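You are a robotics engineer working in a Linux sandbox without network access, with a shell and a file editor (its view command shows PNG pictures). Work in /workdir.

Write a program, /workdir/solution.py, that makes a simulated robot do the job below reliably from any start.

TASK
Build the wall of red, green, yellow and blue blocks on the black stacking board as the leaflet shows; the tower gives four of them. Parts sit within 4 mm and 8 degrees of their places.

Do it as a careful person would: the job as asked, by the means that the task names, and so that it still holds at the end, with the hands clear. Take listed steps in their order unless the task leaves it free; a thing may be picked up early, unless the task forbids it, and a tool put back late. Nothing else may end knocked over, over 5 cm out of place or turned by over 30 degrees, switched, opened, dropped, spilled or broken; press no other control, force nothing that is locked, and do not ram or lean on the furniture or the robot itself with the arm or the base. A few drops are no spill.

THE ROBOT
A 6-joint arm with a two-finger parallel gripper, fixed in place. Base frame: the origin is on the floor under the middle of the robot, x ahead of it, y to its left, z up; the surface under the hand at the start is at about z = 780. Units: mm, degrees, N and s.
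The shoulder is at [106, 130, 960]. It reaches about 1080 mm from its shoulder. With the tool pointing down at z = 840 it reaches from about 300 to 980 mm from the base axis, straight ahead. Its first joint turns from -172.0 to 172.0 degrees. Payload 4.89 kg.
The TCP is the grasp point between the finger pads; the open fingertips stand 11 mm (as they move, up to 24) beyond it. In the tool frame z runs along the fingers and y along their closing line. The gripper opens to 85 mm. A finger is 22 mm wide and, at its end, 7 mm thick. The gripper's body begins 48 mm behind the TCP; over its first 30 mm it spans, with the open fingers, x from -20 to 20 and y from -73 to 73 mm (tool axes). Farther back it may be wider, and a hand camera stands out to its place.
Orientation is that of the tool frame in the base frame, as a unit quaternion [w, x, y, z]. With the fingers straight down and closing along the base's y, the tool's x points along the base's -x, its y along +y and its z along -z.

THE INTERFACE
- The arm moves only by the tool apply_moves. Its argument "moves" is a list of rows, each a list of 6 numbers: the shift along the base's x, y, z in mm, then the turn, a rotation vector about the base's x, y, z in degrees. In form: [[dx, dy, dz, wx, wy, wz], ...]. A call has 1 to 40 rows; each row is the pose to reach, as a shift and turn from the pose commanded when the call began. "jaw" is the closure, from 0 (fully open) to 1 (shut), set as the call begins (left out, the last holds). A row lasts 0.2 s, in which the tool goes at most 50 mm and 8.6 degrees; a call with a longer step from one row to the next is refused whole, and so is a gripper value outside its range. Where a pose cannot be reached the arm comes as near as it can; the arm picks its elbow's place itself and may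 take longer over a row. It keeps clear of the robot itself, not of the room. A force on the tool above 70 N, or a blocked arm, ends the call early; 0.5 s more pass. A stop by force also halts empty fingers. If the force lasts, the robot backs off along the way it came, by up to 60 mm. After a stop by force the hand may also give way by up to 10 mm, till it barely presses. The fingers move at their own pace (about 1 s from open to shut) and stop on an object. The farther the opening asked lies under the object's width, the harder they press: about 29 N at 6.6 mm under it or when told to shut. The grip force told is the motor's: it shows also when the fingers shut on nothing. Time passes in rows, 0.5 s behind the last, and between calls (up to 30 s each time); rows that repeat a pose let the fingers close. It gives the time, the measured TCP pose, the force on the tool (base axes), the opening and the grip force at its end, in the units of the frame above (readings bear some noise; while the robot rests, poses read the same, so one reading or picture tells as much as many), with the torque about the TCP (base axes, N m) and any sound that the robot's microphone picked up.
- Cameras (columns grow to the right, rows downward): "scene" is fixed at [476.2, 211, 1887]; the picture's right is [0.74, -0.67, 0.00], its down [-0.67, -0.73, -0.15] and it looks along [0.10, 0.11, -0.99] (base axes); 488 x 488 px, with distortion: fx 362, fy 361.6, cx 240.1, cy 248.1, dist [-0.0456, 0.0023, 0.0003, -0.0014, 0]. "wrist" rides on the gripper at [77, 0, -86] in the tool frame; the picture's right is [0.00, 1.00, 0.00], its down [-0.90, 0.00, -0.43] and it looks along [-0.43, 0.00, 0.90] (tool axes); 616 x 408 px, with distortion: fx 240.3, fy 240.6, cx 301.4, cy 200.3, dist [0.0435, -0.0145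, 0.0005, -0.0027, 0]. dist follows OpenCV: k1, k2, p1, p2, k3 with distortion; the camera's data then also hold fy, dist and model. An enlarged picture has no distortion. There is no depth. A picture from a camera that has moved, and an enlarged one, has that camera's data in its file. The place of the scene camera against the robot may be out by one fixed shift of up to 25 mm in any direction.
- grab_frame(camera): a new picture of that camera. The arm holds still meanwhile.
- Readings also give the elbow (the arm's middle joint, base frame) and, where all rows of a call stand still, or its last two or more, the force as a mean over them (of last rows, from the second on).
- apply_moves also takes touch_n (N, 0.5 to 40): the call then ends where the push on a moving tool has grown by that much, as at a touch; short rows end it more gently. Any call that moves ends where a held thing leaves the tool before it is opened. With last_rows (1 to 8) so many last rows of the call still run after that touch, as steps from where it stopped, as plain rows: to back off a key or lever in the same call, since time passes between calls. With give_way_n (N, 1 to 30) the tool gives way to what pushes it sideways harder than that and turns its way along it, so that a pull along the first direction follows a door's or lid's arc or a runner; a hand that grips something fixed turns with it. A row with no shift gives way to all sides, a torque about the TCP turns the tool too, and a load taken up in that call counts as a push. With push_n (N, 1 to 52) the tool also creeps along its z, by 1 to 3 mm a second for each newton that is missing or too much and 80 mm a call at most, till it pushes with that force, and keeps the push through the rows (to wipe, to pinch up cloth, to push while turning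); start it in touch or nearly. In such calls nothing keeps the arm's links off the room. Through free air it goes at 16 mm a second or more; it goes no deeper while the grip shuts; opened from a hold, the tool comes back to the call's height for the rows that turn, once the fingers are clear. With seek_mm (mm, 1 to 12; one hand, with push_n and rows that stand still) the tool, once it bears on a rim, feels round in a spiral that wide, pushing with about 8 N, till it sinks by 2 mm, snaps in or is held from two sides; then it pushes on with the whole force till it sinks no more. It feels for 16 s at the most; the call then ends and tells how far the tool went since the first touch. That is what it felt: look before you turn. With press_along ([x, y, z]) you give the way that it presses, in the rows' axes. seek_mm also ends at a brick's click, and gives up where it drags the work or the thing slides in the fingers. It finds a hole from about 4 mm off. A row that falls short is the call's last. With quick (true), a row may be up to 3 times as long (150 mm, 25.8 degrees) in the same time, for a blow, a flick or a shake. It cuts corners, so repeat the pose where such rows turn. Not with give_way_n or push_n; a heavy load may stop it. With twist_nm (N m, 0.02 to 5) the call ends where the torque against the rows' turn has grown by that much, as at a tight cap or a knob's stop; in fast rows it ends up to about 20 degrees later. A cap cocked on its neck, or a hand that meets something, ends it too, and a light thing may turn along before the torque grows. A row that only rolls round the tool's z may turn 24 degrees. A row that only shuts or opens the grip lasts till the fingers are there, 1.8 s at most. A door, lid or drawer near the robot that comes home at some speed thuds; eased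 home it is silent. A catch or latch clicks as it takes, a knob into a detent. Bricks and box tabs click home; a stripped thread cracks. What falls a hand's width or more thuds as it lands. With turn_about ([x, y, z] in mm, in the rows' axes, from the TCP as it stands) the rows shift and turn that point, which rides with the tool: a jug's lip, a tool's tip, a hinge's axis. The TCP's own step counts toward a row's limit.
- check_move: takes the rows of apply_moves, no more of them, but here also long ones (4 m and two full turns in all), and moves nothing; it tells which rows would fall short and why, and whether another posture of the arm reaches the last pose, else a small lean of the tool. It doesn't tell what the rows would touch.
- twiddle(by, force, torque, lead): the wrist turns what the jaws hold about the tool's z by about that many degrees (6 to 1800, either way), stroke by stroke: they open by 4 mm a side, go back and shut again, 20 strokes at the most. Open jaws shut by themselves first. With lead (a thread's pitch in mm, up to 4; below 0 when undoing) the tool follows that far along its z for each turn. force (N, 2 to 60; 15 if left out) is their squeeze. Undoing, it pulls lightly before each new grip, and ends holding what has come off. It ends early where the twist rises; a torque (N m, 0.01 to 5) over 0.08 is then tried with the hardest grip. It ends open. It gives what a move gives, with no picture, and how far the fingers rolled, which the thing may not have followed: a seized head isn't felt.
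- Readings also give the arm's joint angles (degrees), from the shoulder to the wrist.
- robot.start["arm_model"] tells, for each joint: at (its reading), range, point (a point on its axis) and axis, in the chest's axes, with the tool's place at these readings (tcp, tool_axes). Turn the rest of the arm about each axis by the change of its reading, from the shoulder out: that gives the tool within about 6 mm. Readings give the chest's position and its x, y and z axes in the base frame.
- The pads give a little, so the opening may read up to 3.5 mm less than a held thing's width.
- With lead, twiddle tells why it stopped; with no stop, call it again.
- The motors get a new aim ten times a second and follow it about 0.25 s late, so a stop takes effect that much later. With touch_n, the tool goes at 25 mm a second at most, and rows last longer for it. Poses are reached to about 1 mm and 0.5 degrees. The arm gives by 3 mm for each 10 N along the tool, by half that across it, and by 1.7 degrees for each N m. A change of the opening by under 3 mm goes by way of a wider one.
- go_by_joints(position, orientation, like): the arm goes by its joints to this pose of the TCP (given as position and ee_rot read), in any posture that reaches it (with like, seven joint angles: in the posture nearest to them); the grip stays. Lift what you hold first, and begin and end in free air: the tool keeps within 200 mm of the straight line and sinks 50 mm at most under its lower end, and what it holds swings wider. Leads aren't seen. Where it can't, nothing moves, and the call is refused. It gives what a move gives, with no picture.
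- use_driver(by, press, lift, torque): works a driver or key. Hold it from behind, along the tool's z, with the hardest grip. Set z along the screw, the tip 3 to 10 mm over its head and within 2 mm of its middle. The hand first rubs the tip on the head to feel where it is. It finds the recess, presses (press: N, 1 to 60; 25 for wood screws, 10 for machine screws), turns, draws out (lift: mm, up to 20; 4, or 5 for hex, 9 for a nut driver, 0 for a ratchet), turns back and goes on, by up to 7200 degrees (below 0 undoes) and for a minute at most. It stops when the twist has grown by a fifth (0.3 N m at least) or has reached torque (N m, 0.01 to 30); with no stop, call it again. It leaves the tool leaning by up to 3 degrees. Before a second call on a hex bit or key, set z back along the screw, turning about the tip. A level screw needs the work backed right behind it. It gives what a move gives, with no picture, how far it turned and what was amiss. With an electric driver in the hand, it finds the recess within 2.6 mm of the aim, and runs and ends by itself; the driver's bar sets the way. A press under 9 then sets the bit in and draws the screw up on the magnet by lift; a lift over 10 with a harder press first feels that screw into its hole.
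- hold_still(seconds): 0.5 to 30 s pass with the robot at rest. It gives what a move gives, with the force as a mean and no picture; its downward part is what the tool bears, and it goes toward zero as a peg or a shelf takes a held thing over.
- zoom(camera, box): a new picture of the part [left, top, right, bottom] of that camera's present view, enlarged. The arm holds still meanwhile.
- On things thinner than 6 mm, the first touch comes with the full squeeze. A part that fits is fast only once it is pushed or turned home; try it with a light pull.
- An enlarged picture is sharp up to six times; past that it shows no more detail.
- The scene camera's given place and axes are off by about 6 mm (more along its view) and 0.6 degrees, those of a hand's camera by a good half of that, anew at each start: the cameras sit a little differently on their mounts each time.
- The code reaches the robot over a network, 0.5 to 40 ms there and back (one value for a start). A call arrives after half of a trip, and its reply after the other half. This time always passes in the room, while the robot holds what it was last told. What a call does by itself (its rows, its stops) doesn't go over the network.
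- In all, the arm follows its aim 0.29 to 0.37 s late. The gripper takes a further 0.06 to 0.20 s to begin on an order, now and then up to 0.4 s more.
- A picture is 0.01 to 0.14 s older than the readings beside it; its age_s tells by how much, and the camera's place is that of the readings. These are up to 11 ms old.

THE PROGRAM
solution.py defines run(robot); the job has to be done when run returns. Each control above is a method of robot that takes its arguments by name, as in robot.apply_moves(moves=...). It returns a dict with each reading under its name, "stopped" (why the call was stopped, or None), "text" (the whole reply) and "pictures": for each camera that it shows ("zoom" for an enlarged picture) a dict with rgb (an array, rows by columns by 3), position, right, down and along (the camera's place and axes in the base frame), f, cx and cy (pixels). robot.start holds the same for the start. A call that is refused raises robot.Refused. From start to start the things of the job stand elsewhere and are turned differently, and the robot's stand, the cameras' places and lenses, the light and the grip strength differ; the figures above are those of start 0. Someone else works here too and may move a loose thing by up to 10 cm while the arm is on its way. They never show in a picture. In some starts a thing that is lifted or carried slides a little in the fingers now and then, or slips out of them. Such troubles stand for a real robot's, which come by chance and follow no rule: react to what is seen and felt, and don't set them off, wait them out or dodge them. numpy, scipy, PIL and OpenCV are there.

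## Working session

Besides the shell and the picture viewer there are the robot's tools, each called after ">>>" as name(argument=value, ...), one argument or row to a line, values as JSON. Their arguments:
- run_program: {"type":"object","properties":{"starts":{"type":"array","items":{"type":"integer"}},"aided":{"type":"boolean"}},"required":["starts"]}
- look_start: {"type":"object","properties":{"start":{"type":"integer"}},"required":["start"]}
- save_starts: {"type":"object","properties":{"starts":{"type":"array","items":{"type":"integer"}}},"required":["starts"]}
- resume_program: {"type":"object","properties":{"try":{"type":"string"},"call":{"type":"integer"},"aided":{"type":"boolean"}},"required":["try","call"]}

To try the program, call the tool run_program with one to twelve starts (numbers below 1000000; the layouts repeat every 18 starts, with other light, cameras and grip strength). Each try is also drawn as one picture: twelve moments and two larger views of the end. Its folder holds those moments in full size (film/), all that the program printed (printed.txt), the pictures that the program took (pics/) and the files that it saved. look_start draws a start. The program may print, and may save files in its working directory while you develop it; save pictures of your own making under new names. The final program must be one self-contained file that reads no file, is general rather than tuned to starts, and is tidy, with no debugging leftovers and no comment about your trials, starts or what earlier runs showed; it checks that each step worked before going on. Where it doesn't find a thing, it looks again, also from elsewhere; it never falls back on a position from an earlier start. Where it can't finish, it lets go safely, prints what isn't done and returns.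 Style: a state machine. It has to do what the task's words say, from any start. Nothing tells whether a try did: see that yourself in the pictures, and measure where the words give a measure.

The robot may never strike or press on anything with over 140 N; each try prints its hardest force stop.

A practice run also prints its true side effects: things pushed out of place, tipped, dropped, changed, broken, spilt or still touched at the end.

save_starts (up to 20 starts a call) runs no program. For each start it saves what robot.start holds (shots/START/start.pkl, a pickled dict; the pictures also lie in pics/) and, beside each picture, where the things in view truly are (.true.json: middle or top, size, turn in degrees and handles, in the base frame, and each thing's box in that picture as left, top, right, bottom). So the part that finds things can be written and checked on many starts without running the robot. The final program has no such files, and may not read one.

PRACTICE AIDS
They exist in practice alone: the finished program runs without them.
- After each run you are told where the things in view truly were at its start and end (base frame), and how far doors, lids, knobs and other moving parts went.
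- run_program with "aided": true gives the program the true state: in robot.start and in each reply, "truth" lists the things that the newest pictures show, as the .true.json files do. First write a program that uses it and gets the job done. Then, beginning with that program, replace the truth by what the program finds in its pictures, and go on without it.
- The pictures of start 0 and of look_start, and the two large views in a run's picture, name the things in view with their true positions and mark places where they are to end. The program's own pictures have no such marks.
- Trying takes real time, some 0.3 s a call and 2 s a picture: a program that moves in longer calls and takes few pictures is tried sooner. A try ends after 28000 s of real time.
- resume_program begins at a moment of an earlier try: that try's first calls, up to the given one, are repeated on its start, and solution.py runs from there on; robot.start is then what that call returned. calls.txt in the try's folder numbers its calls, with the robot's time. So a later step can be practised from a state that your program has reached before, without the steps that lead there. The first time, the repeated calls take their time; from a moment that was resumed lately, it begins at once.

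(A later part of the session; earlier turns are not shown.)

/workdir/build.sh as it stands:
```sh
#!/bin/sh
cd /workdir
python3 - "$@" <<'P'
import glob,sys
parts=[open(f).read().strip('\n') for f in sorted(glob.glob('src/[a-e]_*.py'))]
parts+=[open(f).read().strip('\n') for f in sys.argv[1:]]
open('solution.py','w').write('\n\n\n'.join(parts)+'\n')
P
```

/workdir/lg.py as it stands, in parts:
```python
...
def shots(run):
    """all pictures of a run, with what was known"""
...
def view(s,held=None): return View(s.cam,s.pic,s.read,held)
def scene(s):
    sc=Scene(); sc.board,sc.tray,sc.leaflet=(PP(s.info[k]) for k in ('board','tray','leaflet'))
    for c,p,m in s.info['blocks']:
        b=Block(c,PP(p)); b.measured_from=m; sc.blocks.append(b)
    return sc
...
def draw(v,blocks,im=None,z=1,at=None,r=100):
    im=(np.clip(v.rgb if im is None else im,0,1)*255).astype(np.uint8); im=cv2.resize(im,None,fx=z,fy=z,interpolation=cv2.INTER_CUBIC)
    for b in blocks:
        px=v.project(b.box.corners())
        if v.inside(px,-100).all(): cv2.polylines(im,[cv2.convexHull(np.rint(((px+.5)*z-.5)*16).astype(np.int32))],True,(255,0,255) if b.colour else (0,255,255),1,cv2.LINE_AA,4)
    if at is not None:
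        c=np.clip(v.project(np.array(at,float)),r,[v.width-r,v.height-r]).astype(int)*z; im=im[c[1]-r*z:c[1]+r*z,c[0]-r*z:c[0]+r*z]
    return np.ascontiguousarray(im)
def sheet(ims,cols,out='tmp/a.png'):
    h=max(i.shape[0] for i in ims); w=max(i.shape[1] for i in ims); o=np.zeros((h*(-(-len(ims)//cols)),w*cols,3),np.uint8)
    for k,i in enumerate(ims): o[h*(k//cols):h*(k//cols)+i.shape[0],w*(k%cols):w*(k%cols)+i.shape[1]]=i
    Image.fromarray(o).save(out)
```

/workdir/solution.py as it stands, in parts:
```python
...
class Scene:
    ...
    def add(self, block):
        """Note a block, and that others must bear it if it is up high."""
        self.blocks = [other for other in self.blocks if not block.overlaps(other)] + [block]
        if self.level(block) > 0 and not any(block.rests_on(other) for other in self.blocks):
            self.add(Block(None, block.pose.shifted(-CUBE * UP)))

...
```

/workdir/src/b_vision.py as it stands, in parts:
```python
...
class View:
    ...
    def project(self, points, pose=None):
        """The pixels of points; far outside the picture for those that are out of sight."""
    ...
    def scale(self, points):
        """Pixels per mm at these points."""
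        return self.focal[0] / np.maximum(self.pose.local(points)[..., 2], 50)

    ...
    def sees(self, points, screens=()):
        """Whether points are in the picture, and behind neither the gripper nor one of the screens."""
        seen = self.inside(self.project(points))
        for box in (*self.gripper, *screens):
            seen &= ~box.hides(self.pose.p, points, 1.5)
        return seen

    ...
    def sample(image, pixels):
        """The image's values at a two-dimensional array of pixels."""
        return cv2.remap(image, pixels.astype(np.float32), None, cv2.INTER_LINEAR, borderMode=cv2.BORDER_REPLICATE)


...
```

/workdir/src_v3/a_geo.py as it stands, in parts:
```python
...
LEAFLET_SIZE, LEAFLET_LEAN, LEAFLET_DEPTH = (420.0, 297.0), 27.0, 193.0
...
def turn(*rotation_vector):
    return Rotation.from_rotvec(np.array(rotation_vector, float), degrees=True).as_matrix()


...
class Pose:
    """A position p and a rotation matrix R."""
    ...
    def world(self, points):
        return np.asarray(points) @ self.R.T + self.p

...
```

>>> run_program(
  starts=[40,41,42,43,44,45,46,47,48,49,50,51],
  aided=true,
)

```text
start 40: the program ran to its end; ended at 353 s after 187 calls; force stops 0; side effects: none; picture: runs/019_start40/film.png
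truly, at the start (base frame, mm): stacking board middle [582.0, 272.0, 789.0], turned 136.0 degrees; green wooden block middle [413.0, 611.0, 797.0], turned 59.0 degrees; yellow wooden block middle [800.0, -8.0, 802.0], turned 89.0 degrees; blue wooden block middle [486.0, 767.0, 937.0], turned 35.0 degrees; red wooden block middle [486.0, 767.0, 902.0], turned 30.0 degrees; red wooden block middle [486.0, 767.0, 867.0], turned 28.0 degrees; green wooden block middle [592.0, 430.0, 797.0], turned -3.0 degrees; yellow wooden block middle [687.0, 139.0, 797.0], turned 170.0 degrees; blue wooden block middle [416.0, 332.0, 797.0], turned -77.0 degrees; red wooden block middle [487.0, 768.0, 832.0], turned 31.0 degrees; white wooden block middle [734.0, 28.0, 802.0], turned 52.0 degrees; orange wooden block middle [692.0, -20.0, 802.0], turned 40.0 degrees; block tray middle [770.0, 14.0, 793.0], turned 47.0 degrees
truly, at the end (base frame, mm): stacking board middle [582.0, 272.0, 789.0], turned 136.0 degrees; green wooden block middle [581.0, 272.0, 842.0], turned -44.0 degrees; yellow wooden block middle [545.0, 306.0, 842.0], turned 46.0 degrees; blue wooden block middle [563.0, 290.0, 807.0], turned -44.0 degrees; red wooden block middle [527.0, 324.0, 807.0], turned -44.0 degrees; red wooden block middle [618.0, 238.0, 842.0], turned -44.0 degrees; green wooden block middle [635.0, 220.0, 807.0], turned -44.0 degrees; yellow wooden block middle [600.0, 256.0, 807.0], turned 136.0 degrees; blue wooden block middle [599.0, 254.0, 877.0], turned -134.0 degrees; red wooden block middle [563.0, 289.0, 877.0], turned 46.0 degrees
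truly, parts that move: pendant enabling bar slides from 0 (shut) to 2 (open) mm: -0 at the start, -0 to -0 on the way, -0 at the end; pendant speed key slides from 0 (shut) to 2 (open) mm: -0 at the start, -0 to -0 on the way, -0 at the end; pendant store key slides from 0 (shut) to 2 (open) mm: -0 at the start, -0 to -0 on the way, -0 at the end; green test key slides from 0 (shut) to 2 (open) mm: -0 at the start, -0 to -0 on the way, -0 at the end; tester power switch turns from -18 (shut) to 18 (open) degrees: -18 at the start, -18 to -18 on the way, -18 at the end
blue block set in the wall; 1 in place
red block set in the wall; 2 in place
yellow block set in the wall; 3 in place
green block set in the wall; 4 in place
red block set in the wall; 5 in place
green block set in the wall; 6 in place
yellow block set in the wall; 7 in place
red block set in the wall; 8 in place
blue block set in the wall; 9 in place
the wall is built

start 41: the program ran to its end; ended at 375 s after 188 calls; force stops 0; side effects: none; picture: runs/019_start41/film.png
truly, at the start (base frame, mm): stacking board middle [474.0, 454.0, 789.0], turned -39.0 degrees; green wooden block middle [280.0, 608.0, 797.0], turned -86.0 degrees; yellow wooden block middle [714.0, 52.0, 802.0], turned -128.0 degrees; blue wooden block middle [361.0, 778.0, 937.0], turned 66.0 degrees; red wooden block middle [361.0, 778.0, 902.0], turned 61.0 degrees; red wooden block middle [360.0, 778.0, 867.0], turned 59.0 degrees; green wooden block middle [385.0, 708.0, 797.0], turned 123.0 degrees; yellow wooden block middle [465.0, 121.0, 797.0], turned 51.0 degrees; blue wooden block middle [224.0, 735.0, 797.0], turned -53.0 degrees; red wooden block middle [361.0, 779.0, 832.0],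 turned 62.0 degrees; plain wooden block middle [361.0, 778.0, 797.0], turned 58.0 degrees
truly, at the end (base frame, mm): stacking board middle [474.0, 454.0, 789.0], turned -39.0 degrees; green wooden block middle [415.0, 502.0, 807.0], turned -39.0 degrees; yellow wooden block middle [512.0, 422.0, 842.0], turned -129.0 degrees; blue wooden block middle [493.0, 438.0, 807.0], turned -39.0 degrees; red wooden block middle [533.0, 408.0, 807.0], turned -39.0 degrees; red wooden block middle [434.0, 485.0, 842.0], turned -39.0 degrees; green wooden block middle [475.0, 453.0, 842.0], turned 141.0 degrees; yellow wooden block middle [453.0, 470.0, 807.0], turned 51.0 degrees; blue wooden block middle [455.0, 470.0, 877.0], turned -129.0 degrees; red wooden block middle [493.0, 439.0, 877.0], turned -39.0 degrees
truly, parts that move: pendant enabling bar slides from 0 (shut) to 2 (open) mm: -0 at the start, -0 to -0 on the way, -0 at the end; pendant store key slides from 0 (shut) to 2 (open) mm: -0 at the start, -0 to -0 on the way, -0 at the end; green test key slides from 0 (shut) to 2 (open) mm: -0 at the start, -0 to -0 on the way, -0 at the end; tester power switch turns from -18 (shut) to 18 (open) degrees: -18 at the start, -18 to -18 on the way, -18 at the end
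blue block set in the wall; 1 in place
red block set in the wall; 2 in place
yellow block set in the wall; 3 in place
green block set in the wall; 4 in place
red block set in the wall; 5 in place
yellow block set in the wall; 6 in place
green block set in the wall; 7 in place
red block set in the wall; 8 in place
blue block set in the wall; 9 in place
the wall is built

start 42: the program ran to its end; ended at 388 s after 195 calls; force stops 0; side effects: none; picture: runs/019_start42/film.png
truly, at the start (base frame, mm): stacking board middle [551.0, 252.0, 789.0], turned -132.0 degrees; green wooden block middle [414.0, 606.0, 797.0], turned -112.0 degrees; yellow wooden block middle [729.0, 49.0, 802.0], turned -87.0 degrees; blue wooden block middle [424.0, 817.0, 937.0], turned 36.0 degrees; red wooden block middle [425.0, 817.0, 902.0], turned 31.0 degrees; red wooden block middle [424.0, 817.0, 867.0], turned 29.0 degrees; green wooden block middle [341.0, 454.0, 797.0], turned 84.0 degrees; yellow wooden block middle [531.0, 462.0, 797.0], turned 75.0 degrees; blue wooden block middle [214.0, 536.0, 797.0], turned -131.0 degrees; red wooden block middle [425.0, 818.0, 832.0], turned 32.0 degrees
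truly, at the end (base frame, mm): stacking board middle [551.0, 252.0, 789.0], turned -132.0 degrees; green wooden block middle [550.0, 251.0, 842.0], turned -132.0 degrees; yellow wooden block middle [516.0, 214.0, 842.0], turned -42.0 degrees; blue wooden block middle [533.0, 233.0, 807.0], turned 48.0 degrees; red wooden block middle [500.0, 196.0, 807.0], turned -132.0 degrees; red wooden block middle [584.0, 289.0, 842.0], turned 48.0 degrees; green wooden block middle [601.0, 308.0, 807.0], turned 48.0 degrees; yellow wooden block middle [567.0, 270.0, 807.0], turned 48.0 degrees; blue wooden block middle [567.0, 270.0, 877.0], turned -132.0 degrees; red wooden block middle [533.0, 233.0, 877.0], turned 48.0 degrees; white wooden block middle [668.0, 97.0, 802.0], turned 71.0 degrees
truly, parts that move: pendant enabling bar slides from 0 (shut) to 2 (open) mm: -0 at the start, -0 to -0 on the way, -0 at the end; green test key slides from 0 (shut) to 2 (open) mm: -0 at the start, -0 to -0 on the way, -0 at the end; tester power switch turns from -18 (shut) to 18 (open) degrees: -18 at the start, -18 to -18 on the way, -18 at the end
blue block set in the wall; 1 in place
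red block set in the wall; 2 in place
green block set in the wall; 3 in place
yellow block set in the wall; 4 in place
red block set in the wall; 5 in place
yellow block set in the wall; 6 in place
green block set in the wall; 7 in place
red block set in the wall; 8 in place
blue block set in the wall; 9 in place
the wall is built

start 43: the program ran to its end; ended at 343 s after 182 calls; force stops 0; side effects: none; picture: runs/019_start43/film.png
truly, at the start (base frame, mm): stacking board middle [483.0, 277.0, 789.0], turned 50.0 degrees; green wooden block middle [513.0, 480.0, 797.0], turned -122.0 degrees; yellow wooden block middle [828.0, 60.0, 802.0], turned -113.0 degrees; blue wooden block middle [426.0, 785.0, 937.0], turned 14.0 degrees; red wooden block middle [426.0, 785.0, 902.0], turned 9.0 degrees; red wooden block middle [425.0, 785.0, 867.0], turned 7.0 degrees; green wooden block middle [380.0, 728.0, 797.0], turned 165.0 degrees; yellow wooden block middle [740.0, 213.0, 797.0], turned -134.0 degrees; blue wooden block middle [471.0, 541.0, 797.0], turned 69.0 degrees; red wooden block middle [427.0, 785.0, 832.0], turned 10.0 degrees; block wall leaflet middle [677.0, 642.0, 913.0], turned -45.0 degrees; target sheet middle [536.0, 629.0, 780.0]; orange wooden block middle [701.0, 49.0, 802.0], turned 29.0 degrees
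truly, at the end (base frame, mm): stacking board middle [483.0, 277.0, 789.0], turned 50.0 degrees; green wooden block middle [434.0, 219.0, 807.0], turned -130.0 degrees; yellow wooden block middle [515.0, 316.0, 842.0], turned -40.0 degrees; blue wooden block middle [500.0, 297.0, 807.0], turned 50.0 degrees; red wooden block middle [530.0, 335.0, 807.0], turned 50.0 degrees; red wooden block middle [450.0, 238.0, 842.0], turned 50.0 degrees; green wooden block middle [482.0, 277.0, 842.0], turned 140.0 degrees; yellow wooden block middle [466.0, 258.0, 807.0], turned -130.0 degrees; blue wooden block middle [467.0, 258.0, 877.0], turned 50.0 degrees; red wooden block middle [499.0, 296.0, 877.0], turned 50.0 degrees
truly, parts that move: pendant enabling bar slides from 0 (shut) to 2 (open) mm: -0 at the start, -0 to -0 on the way, -0 at the end; pendant speed key slides from 0 (shut) to 2 (open) mm: -0 at the start, -0 to -0 on the way, -0 at the end; pendant home key slides from 0 (shut) to 2 (open) mm: -0 at the start, -0 to -0 on the way, -0 at the end; green test key slides from 0 (shut) to 2 (open) mm: -0 at the start, -0 to -0 on the way, -0 at the end
blue block set in the wall; 1 in place
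red block set in the wall; 2 in place
green block set in the wall; 3 in place
yellow block set in the wall; 4 in place
red block set in the wall; 5 in place
green block set in the wall; 6 in place
yellow block set in the wall; 7 in place
red block set in the wall; 8 in place
blue block set in the wall; 9 in place
the wall is built

start 44: the program ran to its end; ended at 352 s after 181 calls; force stops 0; side effects: none; picture: runs/019_start44/film.png
truly, at the start (base frame, mm): stacking board middle [411.0, 280.0, 789.0], turned -29.0 degrees; green wooden block middle [290.0, 496.0, 797.0], turned 0.0 degrees; yellow wooden block middle [858.0, 42.0, 802.0], turned 52.0 degrees; blue wooden block middle [472.0, 779.0, 937.0], turned 58.0 degrees; red wooden block middle [472.0, 780.0, 902.0], turned 53.0 degrees; red wooden block middle [472.0, 779.0, 867.0], turned 51.0 degrees; green wooden block middle [460.0, 392.0, 797.0], turned 63.0 degrees; yellow wooden block middle [545.0, 178.0, 797.0], turned 148.0 degrees; blue wooden block middle [641.0, 347.0, 797.0], turned 178.0 degrees; red wooden block middle [472.0, 780.0, 832.0], turned 54.0 degrees
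truly, at the end (base frame, mm): stacking board middle [411.0, 280.0, 789.0], turned -29.0 degrees; green wooden block middle [345.0, 315.0, 807.0], turned 61.0 degrees; yellow wooden block middle [455.0, 255.0, 842.0], turned 61.0 degrees; blue wooden block middle [434.0, 268.0, 807.0], turned -29.0 degrees; red wooden block middle [477.0, 244.0, 807.0], turned 62.0 degrees; red wooden block middle [367.0, 304.0, 842.0], turned 61.0 degrees; green wooden block middle [411.0, 281.0, 842.0], turned 61.0 degrees; yellow wooden block middle [389.0, 292.0, 807.0], turned 151.0 degrees; blue wooden block middle [388.0, 292.0, 877.0], turned 152.0 degrees; red wooden block middle [434.0, 267.0, 877.0], turned 62.0 degrees
truly, parts that move: pendant enabling bar slides from 0 (shut) to 2 (open) mm: -0 at the start, -0 to -0 on the way, -0 at the end; green test key slides from 0 (shut) to 2 (open) mm: -0 at the start, -0 to -0 on the way, -0 at the end; pendant speed key slides from 0 (shut) to 2 (open) mm: -0 at the start, -0 to -0 on the way, -0 at the end
blue block set in the wall; 1 in place
red block set in the wall; 2 in place
yellow block set in the wall; 3 in place
green block set in the wall; 4 in place
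red block set in the wall; 5 in place
green block set in the wall; 6 in place
yellow block set in the wall; 7 in place
red block set in the wall; 8 in place
blue block set in the wall; 9 in place
the wall is built

start 45: the program ran to its end; ended at 348 s after 185 calls; force stops 0; side effects: none; picture: runs/019_start45/film.png
truly, at the start (base frame, mm): stacking board middle [490.0, 451.0, 789.0], turned 156.0 degrees; green wooden block middle [354.0, 771.0, 797.0], turned 152.0 degrees; yellow wooden block middle [815.0, 211.0, 802.0], turned 33.0 degrees; blue wooden block middle [411.0, 806.0, 937.0], turned 47.0 degrees; red wooden block middle [411.0, 806.0, 902.0], turned 42.0 degrees; red wooden block middle [411.0, 806.0, 867.0], turned 40.0 degrees; green wooden block middle [309.0, 916.0, 797.0], turned 43.0 degrees; yellow wooden block middle [642.0, 297.0, 797.0], turned 40.0 degrees; blue wooden block middle [508.0, 600.0, 797.0], turned -123.0 degrees; red wooden block middle [411.0, 807.0, 832.0], turned 43.0 degrees; orange wooden block middle [707.0, 196.0, 802.0], turned 30.0 degrees; white wooden block middle [757.0, 236.0, 802.0], turned 42.0 degrees; block tray middle [790.0, 216.0, 793.0], turned 37.0 degrees
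truly, at the end (base frame, mm): stacking board middle [490.0, 451.0, 789.0], turned 156.0 degrees; green wooden block middle [558.0, 420.0, 807.0], turned 66.0 degrees; yellow wooden block middle [444.0, 472.0, 842.0], turned 66.0 degrees; blue wooden block middle [466.0, 461.0, 807.0], turned -24.0 degrees; red wooden block middle [422.0, 482.0, 807.0], turned -24.0 degrees; red wooden block middle [536.0, 430.0, 842.0], turned -24.0 degrees; green wooden block middle [489.0, 451.0, 842.0], turned -24.0 degrees; yellow wooden block middle [512.0, 441.0, 807.0], turned -24.0 degrees; blue wooden block middle [514.0, 440.0, 877.0], turned 156.0 degrees; red wooden block middle [467.0, 460.0, 877.0], turned -24.0 degrees
truly, parts that move: pendant enabling bar slides from 0 (shut) to 2 (open) mm: -0 at the start, -0 to -0 on the way, -0 at the end; green test key slides from 0 (shut) to 2 (open) mm: -0 at the start, -0 to -0 on the way, -0 at the end; tester power switch turns from -18 (shut) to 18 (open) degrees: -18 at the start, -18 to -18 on the way, -18 at the end; pendant store key slides from 0 (shut) to 2 (open) mm: -0 at the start, -0 to -0 on the way, -0 at the end
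blue block set in the wall; 1 in place
red block set in the wall; 2 in place
yellow block set in the wall; 3 in place
green block set in the wall; 4 in place
red block set in the wall; 5 in place
yellow block set in the wall; 6 in place
green block set in the wall; 7 in place
red block set in the wall; 8 in place
blue block set in the wall; 9 in place
the wall is built

start 46: the program ran to its end; ended at 339 s after 185 calls; force stops 0; side effects: none; picture: runs/019_start46/film.png
truly, at the start (base frame, mm): stacking board middle [451.0, 378.0, 789.0], turned -178.0 degrees; green wooden block middle [382.0, 661.0, 797.0], turned -62.0 degrees; yellow wooden block middle [776.0, 194.0, 802.0], turned -130.0 degrees; blue wooden block middle [372.0, 770.0, 937.0], turned 65.0 degrees; red wooden block middle [373.0, 770.0, 902.0], turned 60.0 degrees; red wooden block middle [372.0, 769.0, 867.0], turned 58.0 degrees; green wooden block middle [491.0, 571.0, 797.0], turned -106.0 degrees; yellow wooden block middle [645.0, 516.0, 797.0], turned -93.0 degrees; blue wooden block middle [317.0, 610.0, 797.0], turned 34.0 degrees; red wooden block middle [373.0, 770.0, 832.0], turned 61.0 degrees; orange wooden block middle [633.0, 186.0, 802.0], turned 8.0 degrees; white wooden block middle [694.0, 204.0, 802.0], turned 20.0 degrees; block tray middle [717.0, 173.0, 793.0], turned 15.0 degrees
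truly, at the end (base frame, mm): stacking board middle [451.0, 378.0, 789.0], turned -178.0 degrees; green wooden block middle [451.0, 378.0, 842.0], turned -88.0 degrees; yellow wooden block middle [477.0, 379.0, 807.0], turned -88.0 degrees; blue wooden block middle [425.0, 377.0, 807.0], turned 3.0 degrees; red wooden block middle [376.0, 375.0, 807.0], turned 3.0 degrees; red wooden block middle [501.0, 381.0, 842.0], turned 2.0 degrees; green wooden block middle [526.0, 382.0, 807.0], turned -178.0 degrees; yellow wooden block middle [401.0, 376.0, 842.0], turned -88.0 degrees; blue wooden block middle [476.0, 379.0, 877.0], turned 2.0 degrees; red wooden block middle [425.0, 376.0, 877.0], turned 2.0 degrees
truly, parts that move: pendant enabling bar slides from 0 (shut) to 2 (open) mm: -0 at the start, -0 to -0 on the way, -0 at the end; pendant speed key slides from 0 (shut) to 2 (open) mm: -0 at the start, -0 to -0 on the way, -0 at the end; pendant store key slides from 0 (shut) to 2 (open) mm: -0 at the start, -0 to -0 on the way, -0 at the end; pendant home key slides from 0 (shut) to 2 (open) mm: -0 at the start, -0 to -0 on the way, -0 at the end
blue block set in the wall; 1 in place
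red block set in the wall; 2 in place
green block set in the wall; 3 in place
yellow block set in the wall; 4 in place
red block set in the wall; 5 in place
green block set in the wall; 6 in place
yellow block set in the wall; 7 in place
red block set in the wall; 8 in place
blue block set in the wall; 9 in place
the wall is built

start 47: the program ran to its end; ended at 379 s after 196 calls; force stops 0; side effects: none; picture: runs/019_start47/film.png
truly, at the start (base frame, mm): stacking board middle [622.0, 197.0, 789.0], turned 81.0 degrees; green wooden block middle [357.0, 619.0, 797.0], turned 164.0 degrees; yellow wooden block middle [782.0, -67.0, 802.0], turned 96.0 degrees; blue wooden block middle [427.0, 718.0, 937.0], turned 14.0 degrees; red wooden block middle [427.0, 719.0, 902.0], turned 9.0 degrees; red wooden block middle [427.0, 718.0, 867.0], turned 7.0 degrees; green wooden block middle [234.0, 506.0, 797.0], turned 11.0 degrees; yellow wooden block middle [840.0, 222.0, 797.0], turned 44.0 degrees; blue wooden block middle [679.0, 417.0, 797.0], turned 94.0 degrees; red wooden block middle [428.0, 719.0, 832.0], turned 10.0 degrees; orange wooden block middle [734.0, -3.0, 802.0], turned 18.0 degrees; white wooden block middle [791.0, 27.0, 802.0], turned 30.0 degrees
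truly, at the end (base frame, mm): stacking board middle [623.0, 196.0, 789.0], turned 81.0 degrees; green wooden block middle [622.0, 196.0, 842.0], turned 171.0 degrees; yellow wooden block middle [618.0, 172.0, 807.0], turned 81.0 degrees; blue wooden block middle [626.0, 221.0, 807.0], turned -99.0 degrees; red wooden block middle [634.0, 271.0, 807.0], turned -99.0 degrees; red wooden block middle [615.0, 147.0, 842.0], turned -99.0 degrees; green wooden block middle [610.0, 122.0, 807.0], turned -99.0 degrees; yellow wooden block middle [631.0, 245.0, 842.0], turned 80.0 degrees; blue wooden block middle [618.0, 172.0, 877.0], turned -9.0 degrees; red wooden block middle [627.0, 221.0, 877.0], turned -99.0 degrees
truly, parts that move: pendant enabling bar slides from 0 (shut) to 2 (open) mm: -0 at the start, -0 to -0 on the way, -0 at the end; green test key slides from 0 (shut) to 2 (open) mm: -0 at the start, -0 to -0 on the way, -0 at the end; tester power switch turns from -18 (shut) to 18 (open) degrees: -18 at the start, -18 to -18 on the way, -18 at the end; pendant home key slides from 0 (shut) to 2 (open) mm: -0 at the start, -0 to -0 on the way, -0 at the end; pendant speed key slides from 0 (shut) to 2 (open) mm: -0 at the start, -0 to -0 on the way, -0 at the end; pendant store key slides from 0 (shut) to 2 (open) mm: -0 at the start, -0 to -0 on the way, -0 at the end
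blue block set in the wall; 1 in place
red block set in the wall; 2 in place
green block set in the wall; 3 in place
yellow block set in the wall; 4 in place
red block set in the wall; 5 in place
green block set in the wall; 6 in place
yellow block set in the wall; 7 in place
red block set in the wall; 8 in place
blue block set in the wall; 9 in place
the wall is built

start 48: the program ran to its end; ended at 418 s after 199 calls; force stops 0; side effects: none; picture: runs/019_start48/film.png
truly, at the start (base frame, mm): stacking board middle [560.0, 374.0, 789.0], turned -48.0 degrees; green wooden block middle [446.0, 874.0, 797.0], turned -164.0 degrees; yellow wooden block middle [834.0, 108.0, 802.0], turned 179.0 degrees; blue wooden block middle [432.0, 758.0, 937.0], turned 45.0 degrees; red wooden block middle [432.0, 758.0, 902.0], turned 40.0 degrees; red wooden block middle [432.0, 758.0, 867.0], turned 38.0 degrees; green wooden block middle [381.0, 478.0, 797.0], turned -145.0 degrees; yellow wooden block middle [528.0, 265.0, 797.0], turned 93.0 degrees; blue wooden block middle [404.0, 380.0, 797.0], turned -141.0 degrees; red wooden block middle [433.0, 759.0, 832.0], turned 41.0 degrees
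truly, at the end (base frame, mm): stacking board middle [622.0, 342.0, 789.0], turned -49.0 degrees; green wooden block middle [622.0, 341.0, 842.0], turned 131.0 degrees; yellow wooden block middle [655.0, 304.0, 842.0], turned 131.0 degrees; blue wooden block middle [638.0, 322.0, 807.0], turned -49.0 degrees; red wooden block middle [672.0, 285.0, 807.0], turned -48.0 degrees; red wooden block middle [588.0, 380.0, 842.0], turned -49.0 degrees; green wooden block middle [572.0, 399.0, 807.0], turned 131.0 degrees; yellow wooden block middle [606.0, 361.0, 807.0], turned 41.0 degrees; blue wooden block middle [605.0, 362.0, 877.0], turned 131.0 degrees; red wooden block middle [638.0, 323.0, 877.0], turned -49.0 degrees
truly, parts that move: pendant enabling bar slides from 0 (shut) to 2 (open) mm: -0 at the start, -0 to -0 on the way, -0 at the end; pendant speed key slides from 0 (shut) to 2 (open) mm: -0 at the start, -0 to -0 on the way, -0 at the end; green test key slides from 0 (shut) to 2 (open) mm: -0 at the start, -0 to -0 on the way, -0 at the end; tester power switch turns from -18 (shut) to 18 (open) degrees: -18 at the start, -18 to -18 on the way, -18 at the end
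blue block set in the wall; 1 in place
red block set in the wall; 2 in place
yellow block set in the wall; 3 in place
green block set in the wall; 4 in place
red block set in the wall; 5 in place
yellow block set in the wall; 6 in place
green block set in the wall; 7 in place
red block set in the wall; 8 in place
blue block set in the wall; 9 in place
the wall is built

start 49: the program ran to its end; ended at 352 s after 183 calls; force stops 0; side effects: none; picture: runs/019_start49/film.png
truly, at the start (base frame, mm): stacking board middle [464.0, 493.0, 789.0], turned -31.0 degrees; green wooden block middle [361.0, 437.0, 797.0], turned 54.0 degrees; yellow wooden block middle [950.0, 7.0, 802.0], turned -62.0 degrees; blue wooden block middle [430.0, 685.0, 937.0], turned 33.0 degrees; red wooden block middle [430.0, 685.0, 902.0], turned 28.0 degrees; red wooden block middle [429.0, 685.0, 867.0], turned 26.0 degrees; green wooden block middle [510.0, 232.0, 797.0], turned -142.0 degrees; yellow wooden block middle [688.0, 420.0, 797.0], turned 78.0 degrees; blue wooden block middle [494.0, 639.0, 797.0], turned 57.0 degrees; red wooden block middle [430.0, 686.0, 832.0], turned 29.0 degrees; orange wooden block middle [810.0, 1.0, 802.0], turned 16.0 degrees
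truly, at the end (base frame, mm): stacking board middle [464.0, 493.0, 789.0], turned -31.0 degrees; green wooden block middle [464.0, 494.0, 842.0], turned -30.0 degrees; yellow wooden block middle [508.0, 468.0, 842.0], turned 60.0 degrees; blue wooden block middle [486.0, 480.0, 807.0], turned -31.0 degrees; red wooden block middle [530.0, 455.0, 807.0], turned -31.0 degrees; red wooden block middle [421.0, 519.0, 842.0], turned -30.0 degrees; green wooden block middle [400.0, 531.0, 807.0], turned -30.0 degrees; yellow wooden block middle [442.0, 506.0, 807.0], turned 60.0 degrees; blue wooden block middle [442.0, 506.0, 877.0], turned -30.0 degrees; red wooden block middle [486.0, 481.0, 877.0], turned -31.0 degrees
truly, parts that move: pendant enabling bar slides from 0 (shut) to 2 (open) mm: -0 at the start, -0 to -0 on the way, -0 at the end; pendant store key slides from 0 (shut) to 2 (open) mm: -0 at the start, -0 to -0 on the way, -0 at the end; pendant speed key slides from 0 (shut) to 2 (open) mm: -0 at the start, -0 to -0 on the way, -0 at the end; green test key slides from 0 (shut) to 2 (open) mm: -0 at the start, -0 to -0 on the way, -0 at the end; rear probe pin slides from 0 (shut) to 2 (open) mm: -0 at the start, -0 to -0 on the way, -0 at the end; front probe pin slides from 0 (shut) to 2 (open) mm: -0 at the start, -0 to -0 on the way, -0 at the end
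blue block set in the wall; 1 in place
red block set in the wall; 2 in place
green block set in the wall; 3 in place
yellow block set in the wall; 4 in place
red block set in the wall; 5 in place
green block set in the wall; 6 in place
yellow block set in the wall; 7 in place
red block set in the wall; 8 in place
blue block set in the wall; 9 in place
the wall is built

start 50: the program ran to its end; ended at 357 s after 191 calls; force stops 0; side effects: none; picture: runs/019_start50/film.png
truly, at the start (base frame, mm): stacking board middle [578.0, 376.0, 789.0], turned 52.0 degrees; green wooden block middle [442.0, 515.0, 797.0], turned -143.0 degrees; yellow wooden block middle [855.0, 84.0, 802.0], turned 117.0 degrees; blue wooden block middle [511.0, 671.0, 937.0], turned 53.0 degrees; red wooden block middle [511.0, 671.0, 902.0], turned 48.0 degrees; red wooden block middle [510.0, 671.0, 867.0], turned 46.0 degrees; green wooden block middle [390.0, 373.0, 797.0], turned -10.0 degrees; yellow wooden block middle [738.0, 195.0, 797.0], turned -126.0 degrees; blue wooden block middle [466.0, 767.0, 797.0], turned 85.0 degrees; red wooden block middle [511.0, 672.0, 832.0], turned 49.0 degrees
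truly, at the end (base frame, mm): stacking board middle [578.0, 376.0, 789.0], turned 52.0 degrees; green wooden block middle [578.0, 375.0, 842.0], turned -128.0 degrees; yellow wooden block middle [608.0, 416.0, 842.0], turned 142.0 degrees; blue wooden block middle [594.0, 396.0, 807.0], turned 53.0 degrees; red wooden block middle [625.0, 435.0, 807.0], turned 52.0 degrees; red wooden block middle [547.0, 337.0, 842.0], turned 52.0 degrees; green wooden block middle [532.0, 317.0, 807.0], turned 52.0 degrees; yellow wooden block middle [563.0, 355.0, 807.0], turned -128.0 degrees; blue wooden block middle [562.0, 357.0, 877.0], turned 142.0 degrees; red wooden block middle [594.0, 395.0, 877.0], turned 52.0 degrees
truly, parts that move: pendant enabling bar slides from 0 (shut) to 2 (open) mm: -0 at the start, -0 to -0 on the way, -0 at the end; pendant speed key slides from 0 (shut) to 2 (open) mm: -0 at the start, -0 to -0 on the way, -0 at the end; pendant store key slides from 0 (shut) to 2 (open) mm: -0 at the start, -0 to -0 on the way, -0 at the end; pendant home key slides from 0 (shut) to 2 (open) mm: -0 at the start, -0 to -0 on the way, -0 at the end
blue block set in the wall; 1 in place
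red block set in the wall; 2 in place
green block set in the wall; 3 in place
yellow block set in the wall; 4 in place
red block set in the wall; 5 in place
green block set in the wall; 6 in place
yellow block set in the wall; 7 in place
red block set in the wall; 8 in place
blue block set in the wall; 9 in place
the wall is built

start 51: the program ran to its end; ended at 356 s after 187 calls; force stops 0; side effects: none; picture: runs/019_start51/film.png
truly, at the start (base frame, mm): stacking board middle [697.0, 306.0, 789.0], turned -44.0 degrees; green wooden block middle [570.0, 584.0, 797.0], turned 20.0 degrees; yellow wooden block middle [862.0, 65.0, 802.0], turned -83.0 degrees; blue wooden block middle [504.0, 681.0, 937.0], turned 58.0 degrees; red wooden block middle [504.0, 681.0, 902.0], turned 53.0 degrees; red wooden block middle [504.0, 681.0, 867.0], turned 51.0 degrees; green wooden block middle [439.0, 499.0, 797.0], turned -114.0 degrees; yellow wooden block middle [678.0, 498.0, 797.0], turned -102.0 degrees; blue wooden block middle [578.0, 279.0, 797.0], turned 91.0 degrees; red wooden block middle [504.0, 682.0, 832.0], turned 54.0 degrees; orange wooden block middle [768.0, 68.0, 802.0], turned 39.0 degrees; white wooden block middle [811.0, 116.0, 802.0], turned 51.0 degrees; block tray middle [847.0, 101.0, 793.0], turned 46.0 degrees
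truly, at the end (base frame, mm): stacking board middle [697.0, 306.0, 789.0], turned -44.0 degrees; green wooden block middle [696.0, 306.0, 842.0], turned -44.0 degrees; yellow wooden block middle [733.0, 271.0, 842.0], turned -44.0 degrees; blue wooden block middle [715.0, 288.0, 807.0], turned -44.0 degrees; red wooden block middle [751.0, 254.0, 807.0], turned -44.0 degrees; red wooden block middle [660.0, 341.0, 842.0], turned -44.0 degrees; green wooden block middle [643.0, 358.0, 807.0], turned -44.0 degrees; yellow wooden block middle [677.0, 323.0, 807.0], turned -134.0 degrees; blue wooden block middle [678.0, 323.0, 877.0], turned 46.0 degrees; red wooden block middle [714.0, 289.0, 877.0], turned -44.0 degrees
truly, parts that move: pendant enabling bar slides from 0 (shut) to 2 (open) mm: -0 at the start, -0 to -0 on the way, -0 at the end; pendant speed key slides from 0 (shut) to 2 (open) mm: -0 at the start, -0 to -0 on the way, -0 at the end; pendant store key slides from 0 (shut) to 2 (open) mm: -0 at the start, -0 to -0 on the way, -0 at the end; green test key slides from 0 (shut) to 2 (open) mm: -0 at the start, -0 to -0 on the way, -0 at the end; tester power switch turns from -18 (shut) to 18 (open) degrees: -18 at the start, -18 to -18 on the way, -18 at the end
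blue block set in the wall; 1 in place
red block set in the wall; 2 in place
green block set in the wall; 3 in place
yellow block set in the wall; 4 in place
red block set in the wall; 5 in place
green block set in the wall; 6 in place
yellow block set in the wall; 7 in place
red block set in the wall; 8 in place
blue block set in the wall; 9 in place
the wall is built
```

```bash
cd /workdir; python3 score.py $(ls runs | grep ^019) 2>&1 | cut -c1-170; for r in runs/019*; do echo -n "$r "; grep -oE "^(APPROACH|CALIBRATE|CARRY|INSPECT|RECOVER|SURVEY|SET_DOWN|GRIP)" $r/trace.txt | sort | uniq -c | tr -s ' \n' ' '; grep -c seek_mm $r/trace.txt; done; ls *.png tmp/*.png start0/pics | head -40
```

```text
019_start40 true off 1.5 1.5 1.0 0.8 1.0 1.0 1.3 1.2 1.0 | rel err 0.4/1.0 off<1.4 ang<0.3 q>0.91 n>66; ins err 0.9/3.8 off<3.0 ang<4.1 q>0.83 n>17;
019_start41 true off 0.5 1.4 0.6 1.6 1.1 1.4 1.2 0.6 1.0 | rel err 0.8/1.3 off<1.1 ang<0.5 q>0.97 n>66; ins err 0.7/1.7 off<2.3 ang<7.1 q>0.85 n>20;
019_start42 true off 0.6 1.1 1.2 0.5 0.9 1.4 1.4 1.1 1.2 | rel err 0.4/1.0 off<0.8 ang<0.8 q>0.86 n>66; ins err 1.0/2.0 off<2.1 ang<6.1 q>0.70 n>20;
019_start43 true off 0.4 0.9 1.1 1.6 0.7 1.0 0.6 0.4 0.4 | rel err 0.7/0.9 off<1.1 ang<0.7 q>0.97 n>66; ins err 0.8/1.9 off<1.9 ang<5.2 q>0.82 n>22;
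019_start44 true off 1.7 0.2 1.0 0.7 0.4 1.0 0.6 1.0 1.2 | rel err 0.6/1.1 off<1.3 ang<0.3 q>0.83 n>66; ins err 1.2/2.1 off<2.5 ang<4.4 q>0.69 n>17;
019_start45 true off 1.1 1.1 1.0 1.1 0.5 1.0 0.5 1.2 1.2 | rel err 0.4/1.2 off<2.4 ang<0.5 q>0.94 n>66; ins err 0.8/1.8 off<1.9 ang<6.9 q>0.82 n>20;
019_start46 true off 1.5 0.8 0.8 0.7 1.3 0.0 0.4 0.2 1.4 | rel err 0.5/0.9 off<1.0 ang<0.4 q>0.97 n>66; ins err 1.0/1.7 off<2.4 ang<6.0 q>0.77 n>20;
019_start47 true off 1.4 1.4 0.9 0.9 0.8 1.0 0.8 1.4 0.1 | rel err 0.7/1.2 off<1.7 ang<0.3 q>0.93 n>66; ins err 1.5/2.7 off<2.4 ang<4.1 q>0.74 n>18;
019_start48 true off 0.4 0.5 1.1 0.4 0.9 1.0 0.1 1.1 0.5 | rel err 0.9/1.2 off<1.2 ang<0.4 q>0.97 n>66; ins err 0.6/1.1 off<1.7 ang<2.4 q>0.88 n>20;
019_start49 true off 1.2 0.4 0.4 1.5 0.2 1.0 1.2 0.4 1.1 | rel err 0.4/0.9 off<0.9 ang<0.8 q>0.92 n>66; ins err 1.1/2.4 off<2.0 ang<4.3 q>0.61 n>17;
019_start50 true off 0.8 1.3 0.5 0.7 0.7 1.0 1.1 1.0 1.0 | rel err 0.6/1.0 off<1.0 ang<0.5 q>0.96 n>66; ins err 0.8/2.5 off<1.7 ang<4.6 q>0.76 n>21;
019_start51 true off 0.6 1.9 0.5 0.6 0.7 1.0 0.3 1.0 1.2 | rel err 0.6/1.2 off<1.0 ang<0.3 q>0.95 n>66; ins err 0.7/1.4 off<2.4 ang<8.9 q>0.79 n>20;
12 bad
runs/019_start40  10 APPROACH 1 CALIBRATE 9 CARRY 9 GRIP 3 INSPECT 9 SET_DOWN 1 SURVEY 0
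runs/019_start41  10 APPROACH 1 CALIBRATE 9 CARRY 9 GRIP 3 INSPECT 9 SET_DOWN 1 SURVEY 0
runs/019_start42  11 APPROACH 1 CALIBRATE 10 CARRY 9 GRIP 4 INSPECT 9 SET_DOWN 1 SURVEY 0
runs/019_start43  9 APPROACH 1 CALIBRATE 9 CARRY 9 GRIP 3 INSPECT 9 SET_DOWN 1 SURVEY 0
runs/019_start44  9 APPROACH 1 CALIBRATE 9 CARRY 9 GRIP 3 INSPECT 9 SET_DOWN 1 SURVEY 0
runs/019_start45  9 APPROACH 1 CALIBRATE 9 CARRY 9 GRIP 3 INSPECT 9 SET_DOWN 1 SURVEY 0
runs/019_start46  9 APPROACH 1 CALIBRATE 9 CARRY 9 GRIP 3 INSPECT 9 SET_DOWN 1 SURVEY 0
runs/019_start47  10 APPROACH 1 CALIBRATE 9 CARRY 9 GRIP 4 INSPECT 9 SET_DOWN 1 SURVEY 1
runs/019_start48  9 APPROACH 2 CALIBRATE 9 CARRY 9 GRIP 3 INSPECT 9 SET_DOWN 1 SURVEY 0
runs/019_start49  9 APPROACH 1 CALIBRATE 9 CARRY 9 GRIP 3 INSPECT 9 SET_DOWN 1 SURVEY 0
runs/019_start50  10 APPROACH 1 CALIBRATE 9 CARRY 9 GRIP 3 INSPECT 9 SET_DOWN 1 SURVEY 0
runs/019_start51  10 APPROACH 1 CALIBRATE 9 CARRY 9 GRIP 3 INSPECT 9 SET_DOWN 1 SURVEY 0
tmp/a.png
tmp/b.png
tmp/sheet0.png
tmp/sheet1.png
tmp/sheet2.png

start0/pics:
000_scene.json
000_scene.png
000_wrist.json
000_wrist.pngls: cannot access '*.png': No such file or directory
```

```bash
cd /workdir && cat > t36.py <<'P'
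from lg import *
# rectified leaflet + final wall view of one run
run=sys.argv[1]; S=shots(run); sc=scene(S[12]); face=sc.leaflet@Pose((0,0,0),turn(-LEAFLET_LEAN,0,0))
x,z=np.meshgrid(np.arange(-215,215,.45),np.arange(300,-3,-.45)); P=face.world(np.stack([x,0*x,z],-1))
best=max((view(s) for s in S[:5]),key=lambda v:v.sees(P[::40,::40]).mean()+.3*v.scale(face.p))
a=(np.clip(best.sample(best.rgb,best.project(P)),0,1)**.8*255).astype(np.uint8)
s=[s for s in S if s.state=='inspect' and s.zoom][-1]; b=draw(view(s),[])
sheet([a,b],2)
P
python3 t36.py 019_start51
```

```text
(no output)
```

View /workdir/tmp/a.png

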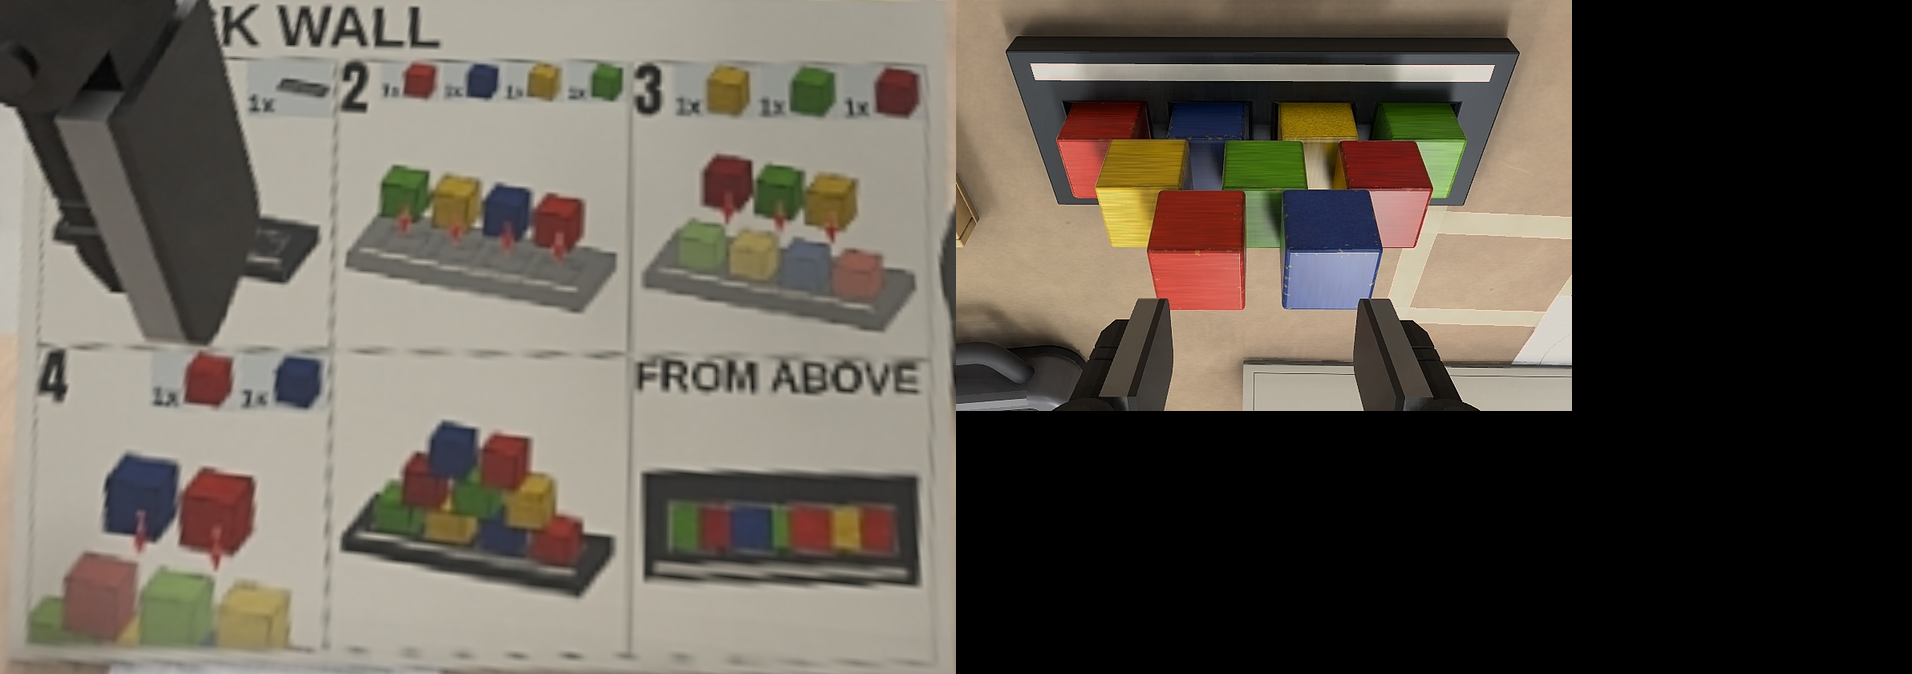

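```bash
cd /workdir && ./build.sh && python3 -m pyflakes solution.py 2>&1 | head; python3 - <<'P'
import ast,re,collections
s=open('/workdir/solution.py').read(); t=ast.parse(s)
names=set()
for n in ast.walk(t):
    if isinstance(n,(ast.FunctionDef,ast.ClassDef)): names.add(n.name)
    if isinstance(n,ast.Name) and isinstance(n.ctx,ast.Store): names.add(n.id)
    if isinstance(n,ast.Attribute) and isinstance(n.ctx,ast.Store): names.add(n.attr)
    if isinstance(n,ast.arg): names.add(n.arg)
print([n for n in names if len(re.findall(r'\b'+n+r'\b',s))<2])
for f in ast.walk(t):
    if isinstance(f,ast.FunctionDef):
        st={n.id for n in ast.walk(f) if isinstance(n,ast.Name) and isinstance(n.ctx,ast.Store)}|{a.arg for a in f.args.args}
        ld={n.id for n in ast.walk(f) if isinstance(n,ast.Name) and isinstance(n.ctx,ast.Load)}
        if st-ld-{'_','self'}: print(f.name,st-ld)
L=s.split('\n'); print(len(L),max(map(len,L)),[i+1 for i,l in enumerate(L) if len(l)>120])
print(re.findall(r'.*(?:truth|open\(|pickle|debug|trial|start \d).*',s))
P
```

```text
python3.13: No module named pyflakes
['take_stock', 'refine', 'recover', 'release', 'set_down', '__matmul__', 'choose', 'approach', 'inspect']
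match_pattern {'_', 'layer'}
1448 125 [599, 697, 820, 908, 983, 1082, 1153, 1183]
[]
```

```bash
cd /workdir && for n in 599 697 820 908 983 1082 1153 1183; do sed -n "$((n-1)),$((n+1))p" solution.py; echo ---; done; sed -n '/^def match_pattern/,/^def outline/p' solution.py | head -12
```

```text
    GRID = np.array(list(itertools.product(np.linspace(-14, 14, 5), repeat=2)))
    FACES = np.vstack([np.insert(GRID, 0, CUBE / 2, 1), np.insert(GRID, 1, CUBE / 2, 1), np.insert(GRID, 2, CUBE / 2, 1)])

---
        in_line = (np.abs(self.board.local(points)[..., :2]) < (1.5 * POCKET_PITCH + 5, 5)).all(-1)
        return TABLE_Z + TRAY_FLOOR * self.in_tray(points) + BOARD_SIZE[2] * self.on_board(points) - POCKET_DEPTH * in_line

---
        for block in sorted(blocks, key=lambda block: (not block.colour, -block.pose.p[2])):
            block.colour = block.colour or next((c for c in WALL_COLOURS if support(evidences, c, block.pose) > 0.4), None)
            for evidence in evidences if block.colour else ():
---
        shares = np.linspace(0, 1, int(rows) + 3)[1:]
        return [Pose(start.p + t * (goal.p - start.p), turn(0, 0, np.interp(t, (0, 1), headings)) @ turn(*t * tilt) @ first)
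                for t in shares ** 2 * (3 - 2 * shares)]
---
        """The least distance from the hand, and a block held at a pose in the tool, to the obstacles."""
        shape = np.vstack([self.hands[opening] for opening in openings] + ([Box(held, CUBE).surface(7)] if held else []))
        least = 60.0
---
    # Viewpoints over the table: azimuth from the middle of the work, radius, height and lean.
    VIEWPOINTS = ((-20, 560, 1230, 0), (-20, 720, 1170, -10), (10, 720, 1170, -10), (36, 720, 1170, -10), (20, 560, 1230, 0))
    MOST_STEPS, MOST_VAIN_SURVEYS, MOST_TRIES, NARROW_TRIES = 400, 4, 5, 2
---
        covers = [block for block in spare if block.colour in WALL_COLOURS
                  and any(apart(block.pose.p, low.pose.p) < CUBE and block.pose.p[2] > low.pose.p[2] + 20 for low in wanted)]
        return [[block for block in group if scene.uncovered(block)] for group in (wanted, covers)]
---
        view = self.arm.close_up(Box(self.arm.pose @ self.held, CUBE + 20))
        straight_down, any_way = (fit_cube([view], self.block.colour, view.tool @ self.held, (span, 1.5, 10, 0, 0, 0), None)
                                  for span in (0, 6))
---
def match_pattern(views, feature, pattern, centre, radius, yaws, step, faint):
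    """Slide and turn a pattern over the table till it agrees best with a feature of the views.

    The pattern maps levels of the feature to the points that have them; their z are heights in the base frame.
    A match counts for less where the feature's contrast is not well above faint.
    Yields the correlation, the place and the yaw of the best matches, each well away from those before it.
    """
    points = np.vstack(list(pattern.values()))
    sizes = np.array([len(part) for part in pattern.values()])
    kinds, levels = np.repeat(np.arange(len(sizes)), sizes), np.array(list(pattern), np.float32)[:, None, None]
    rim = int(np.hypot(points[:, 0], points[:, 1]).max() / step) + 2
    n = 2 * int(radius / step) + 1
```

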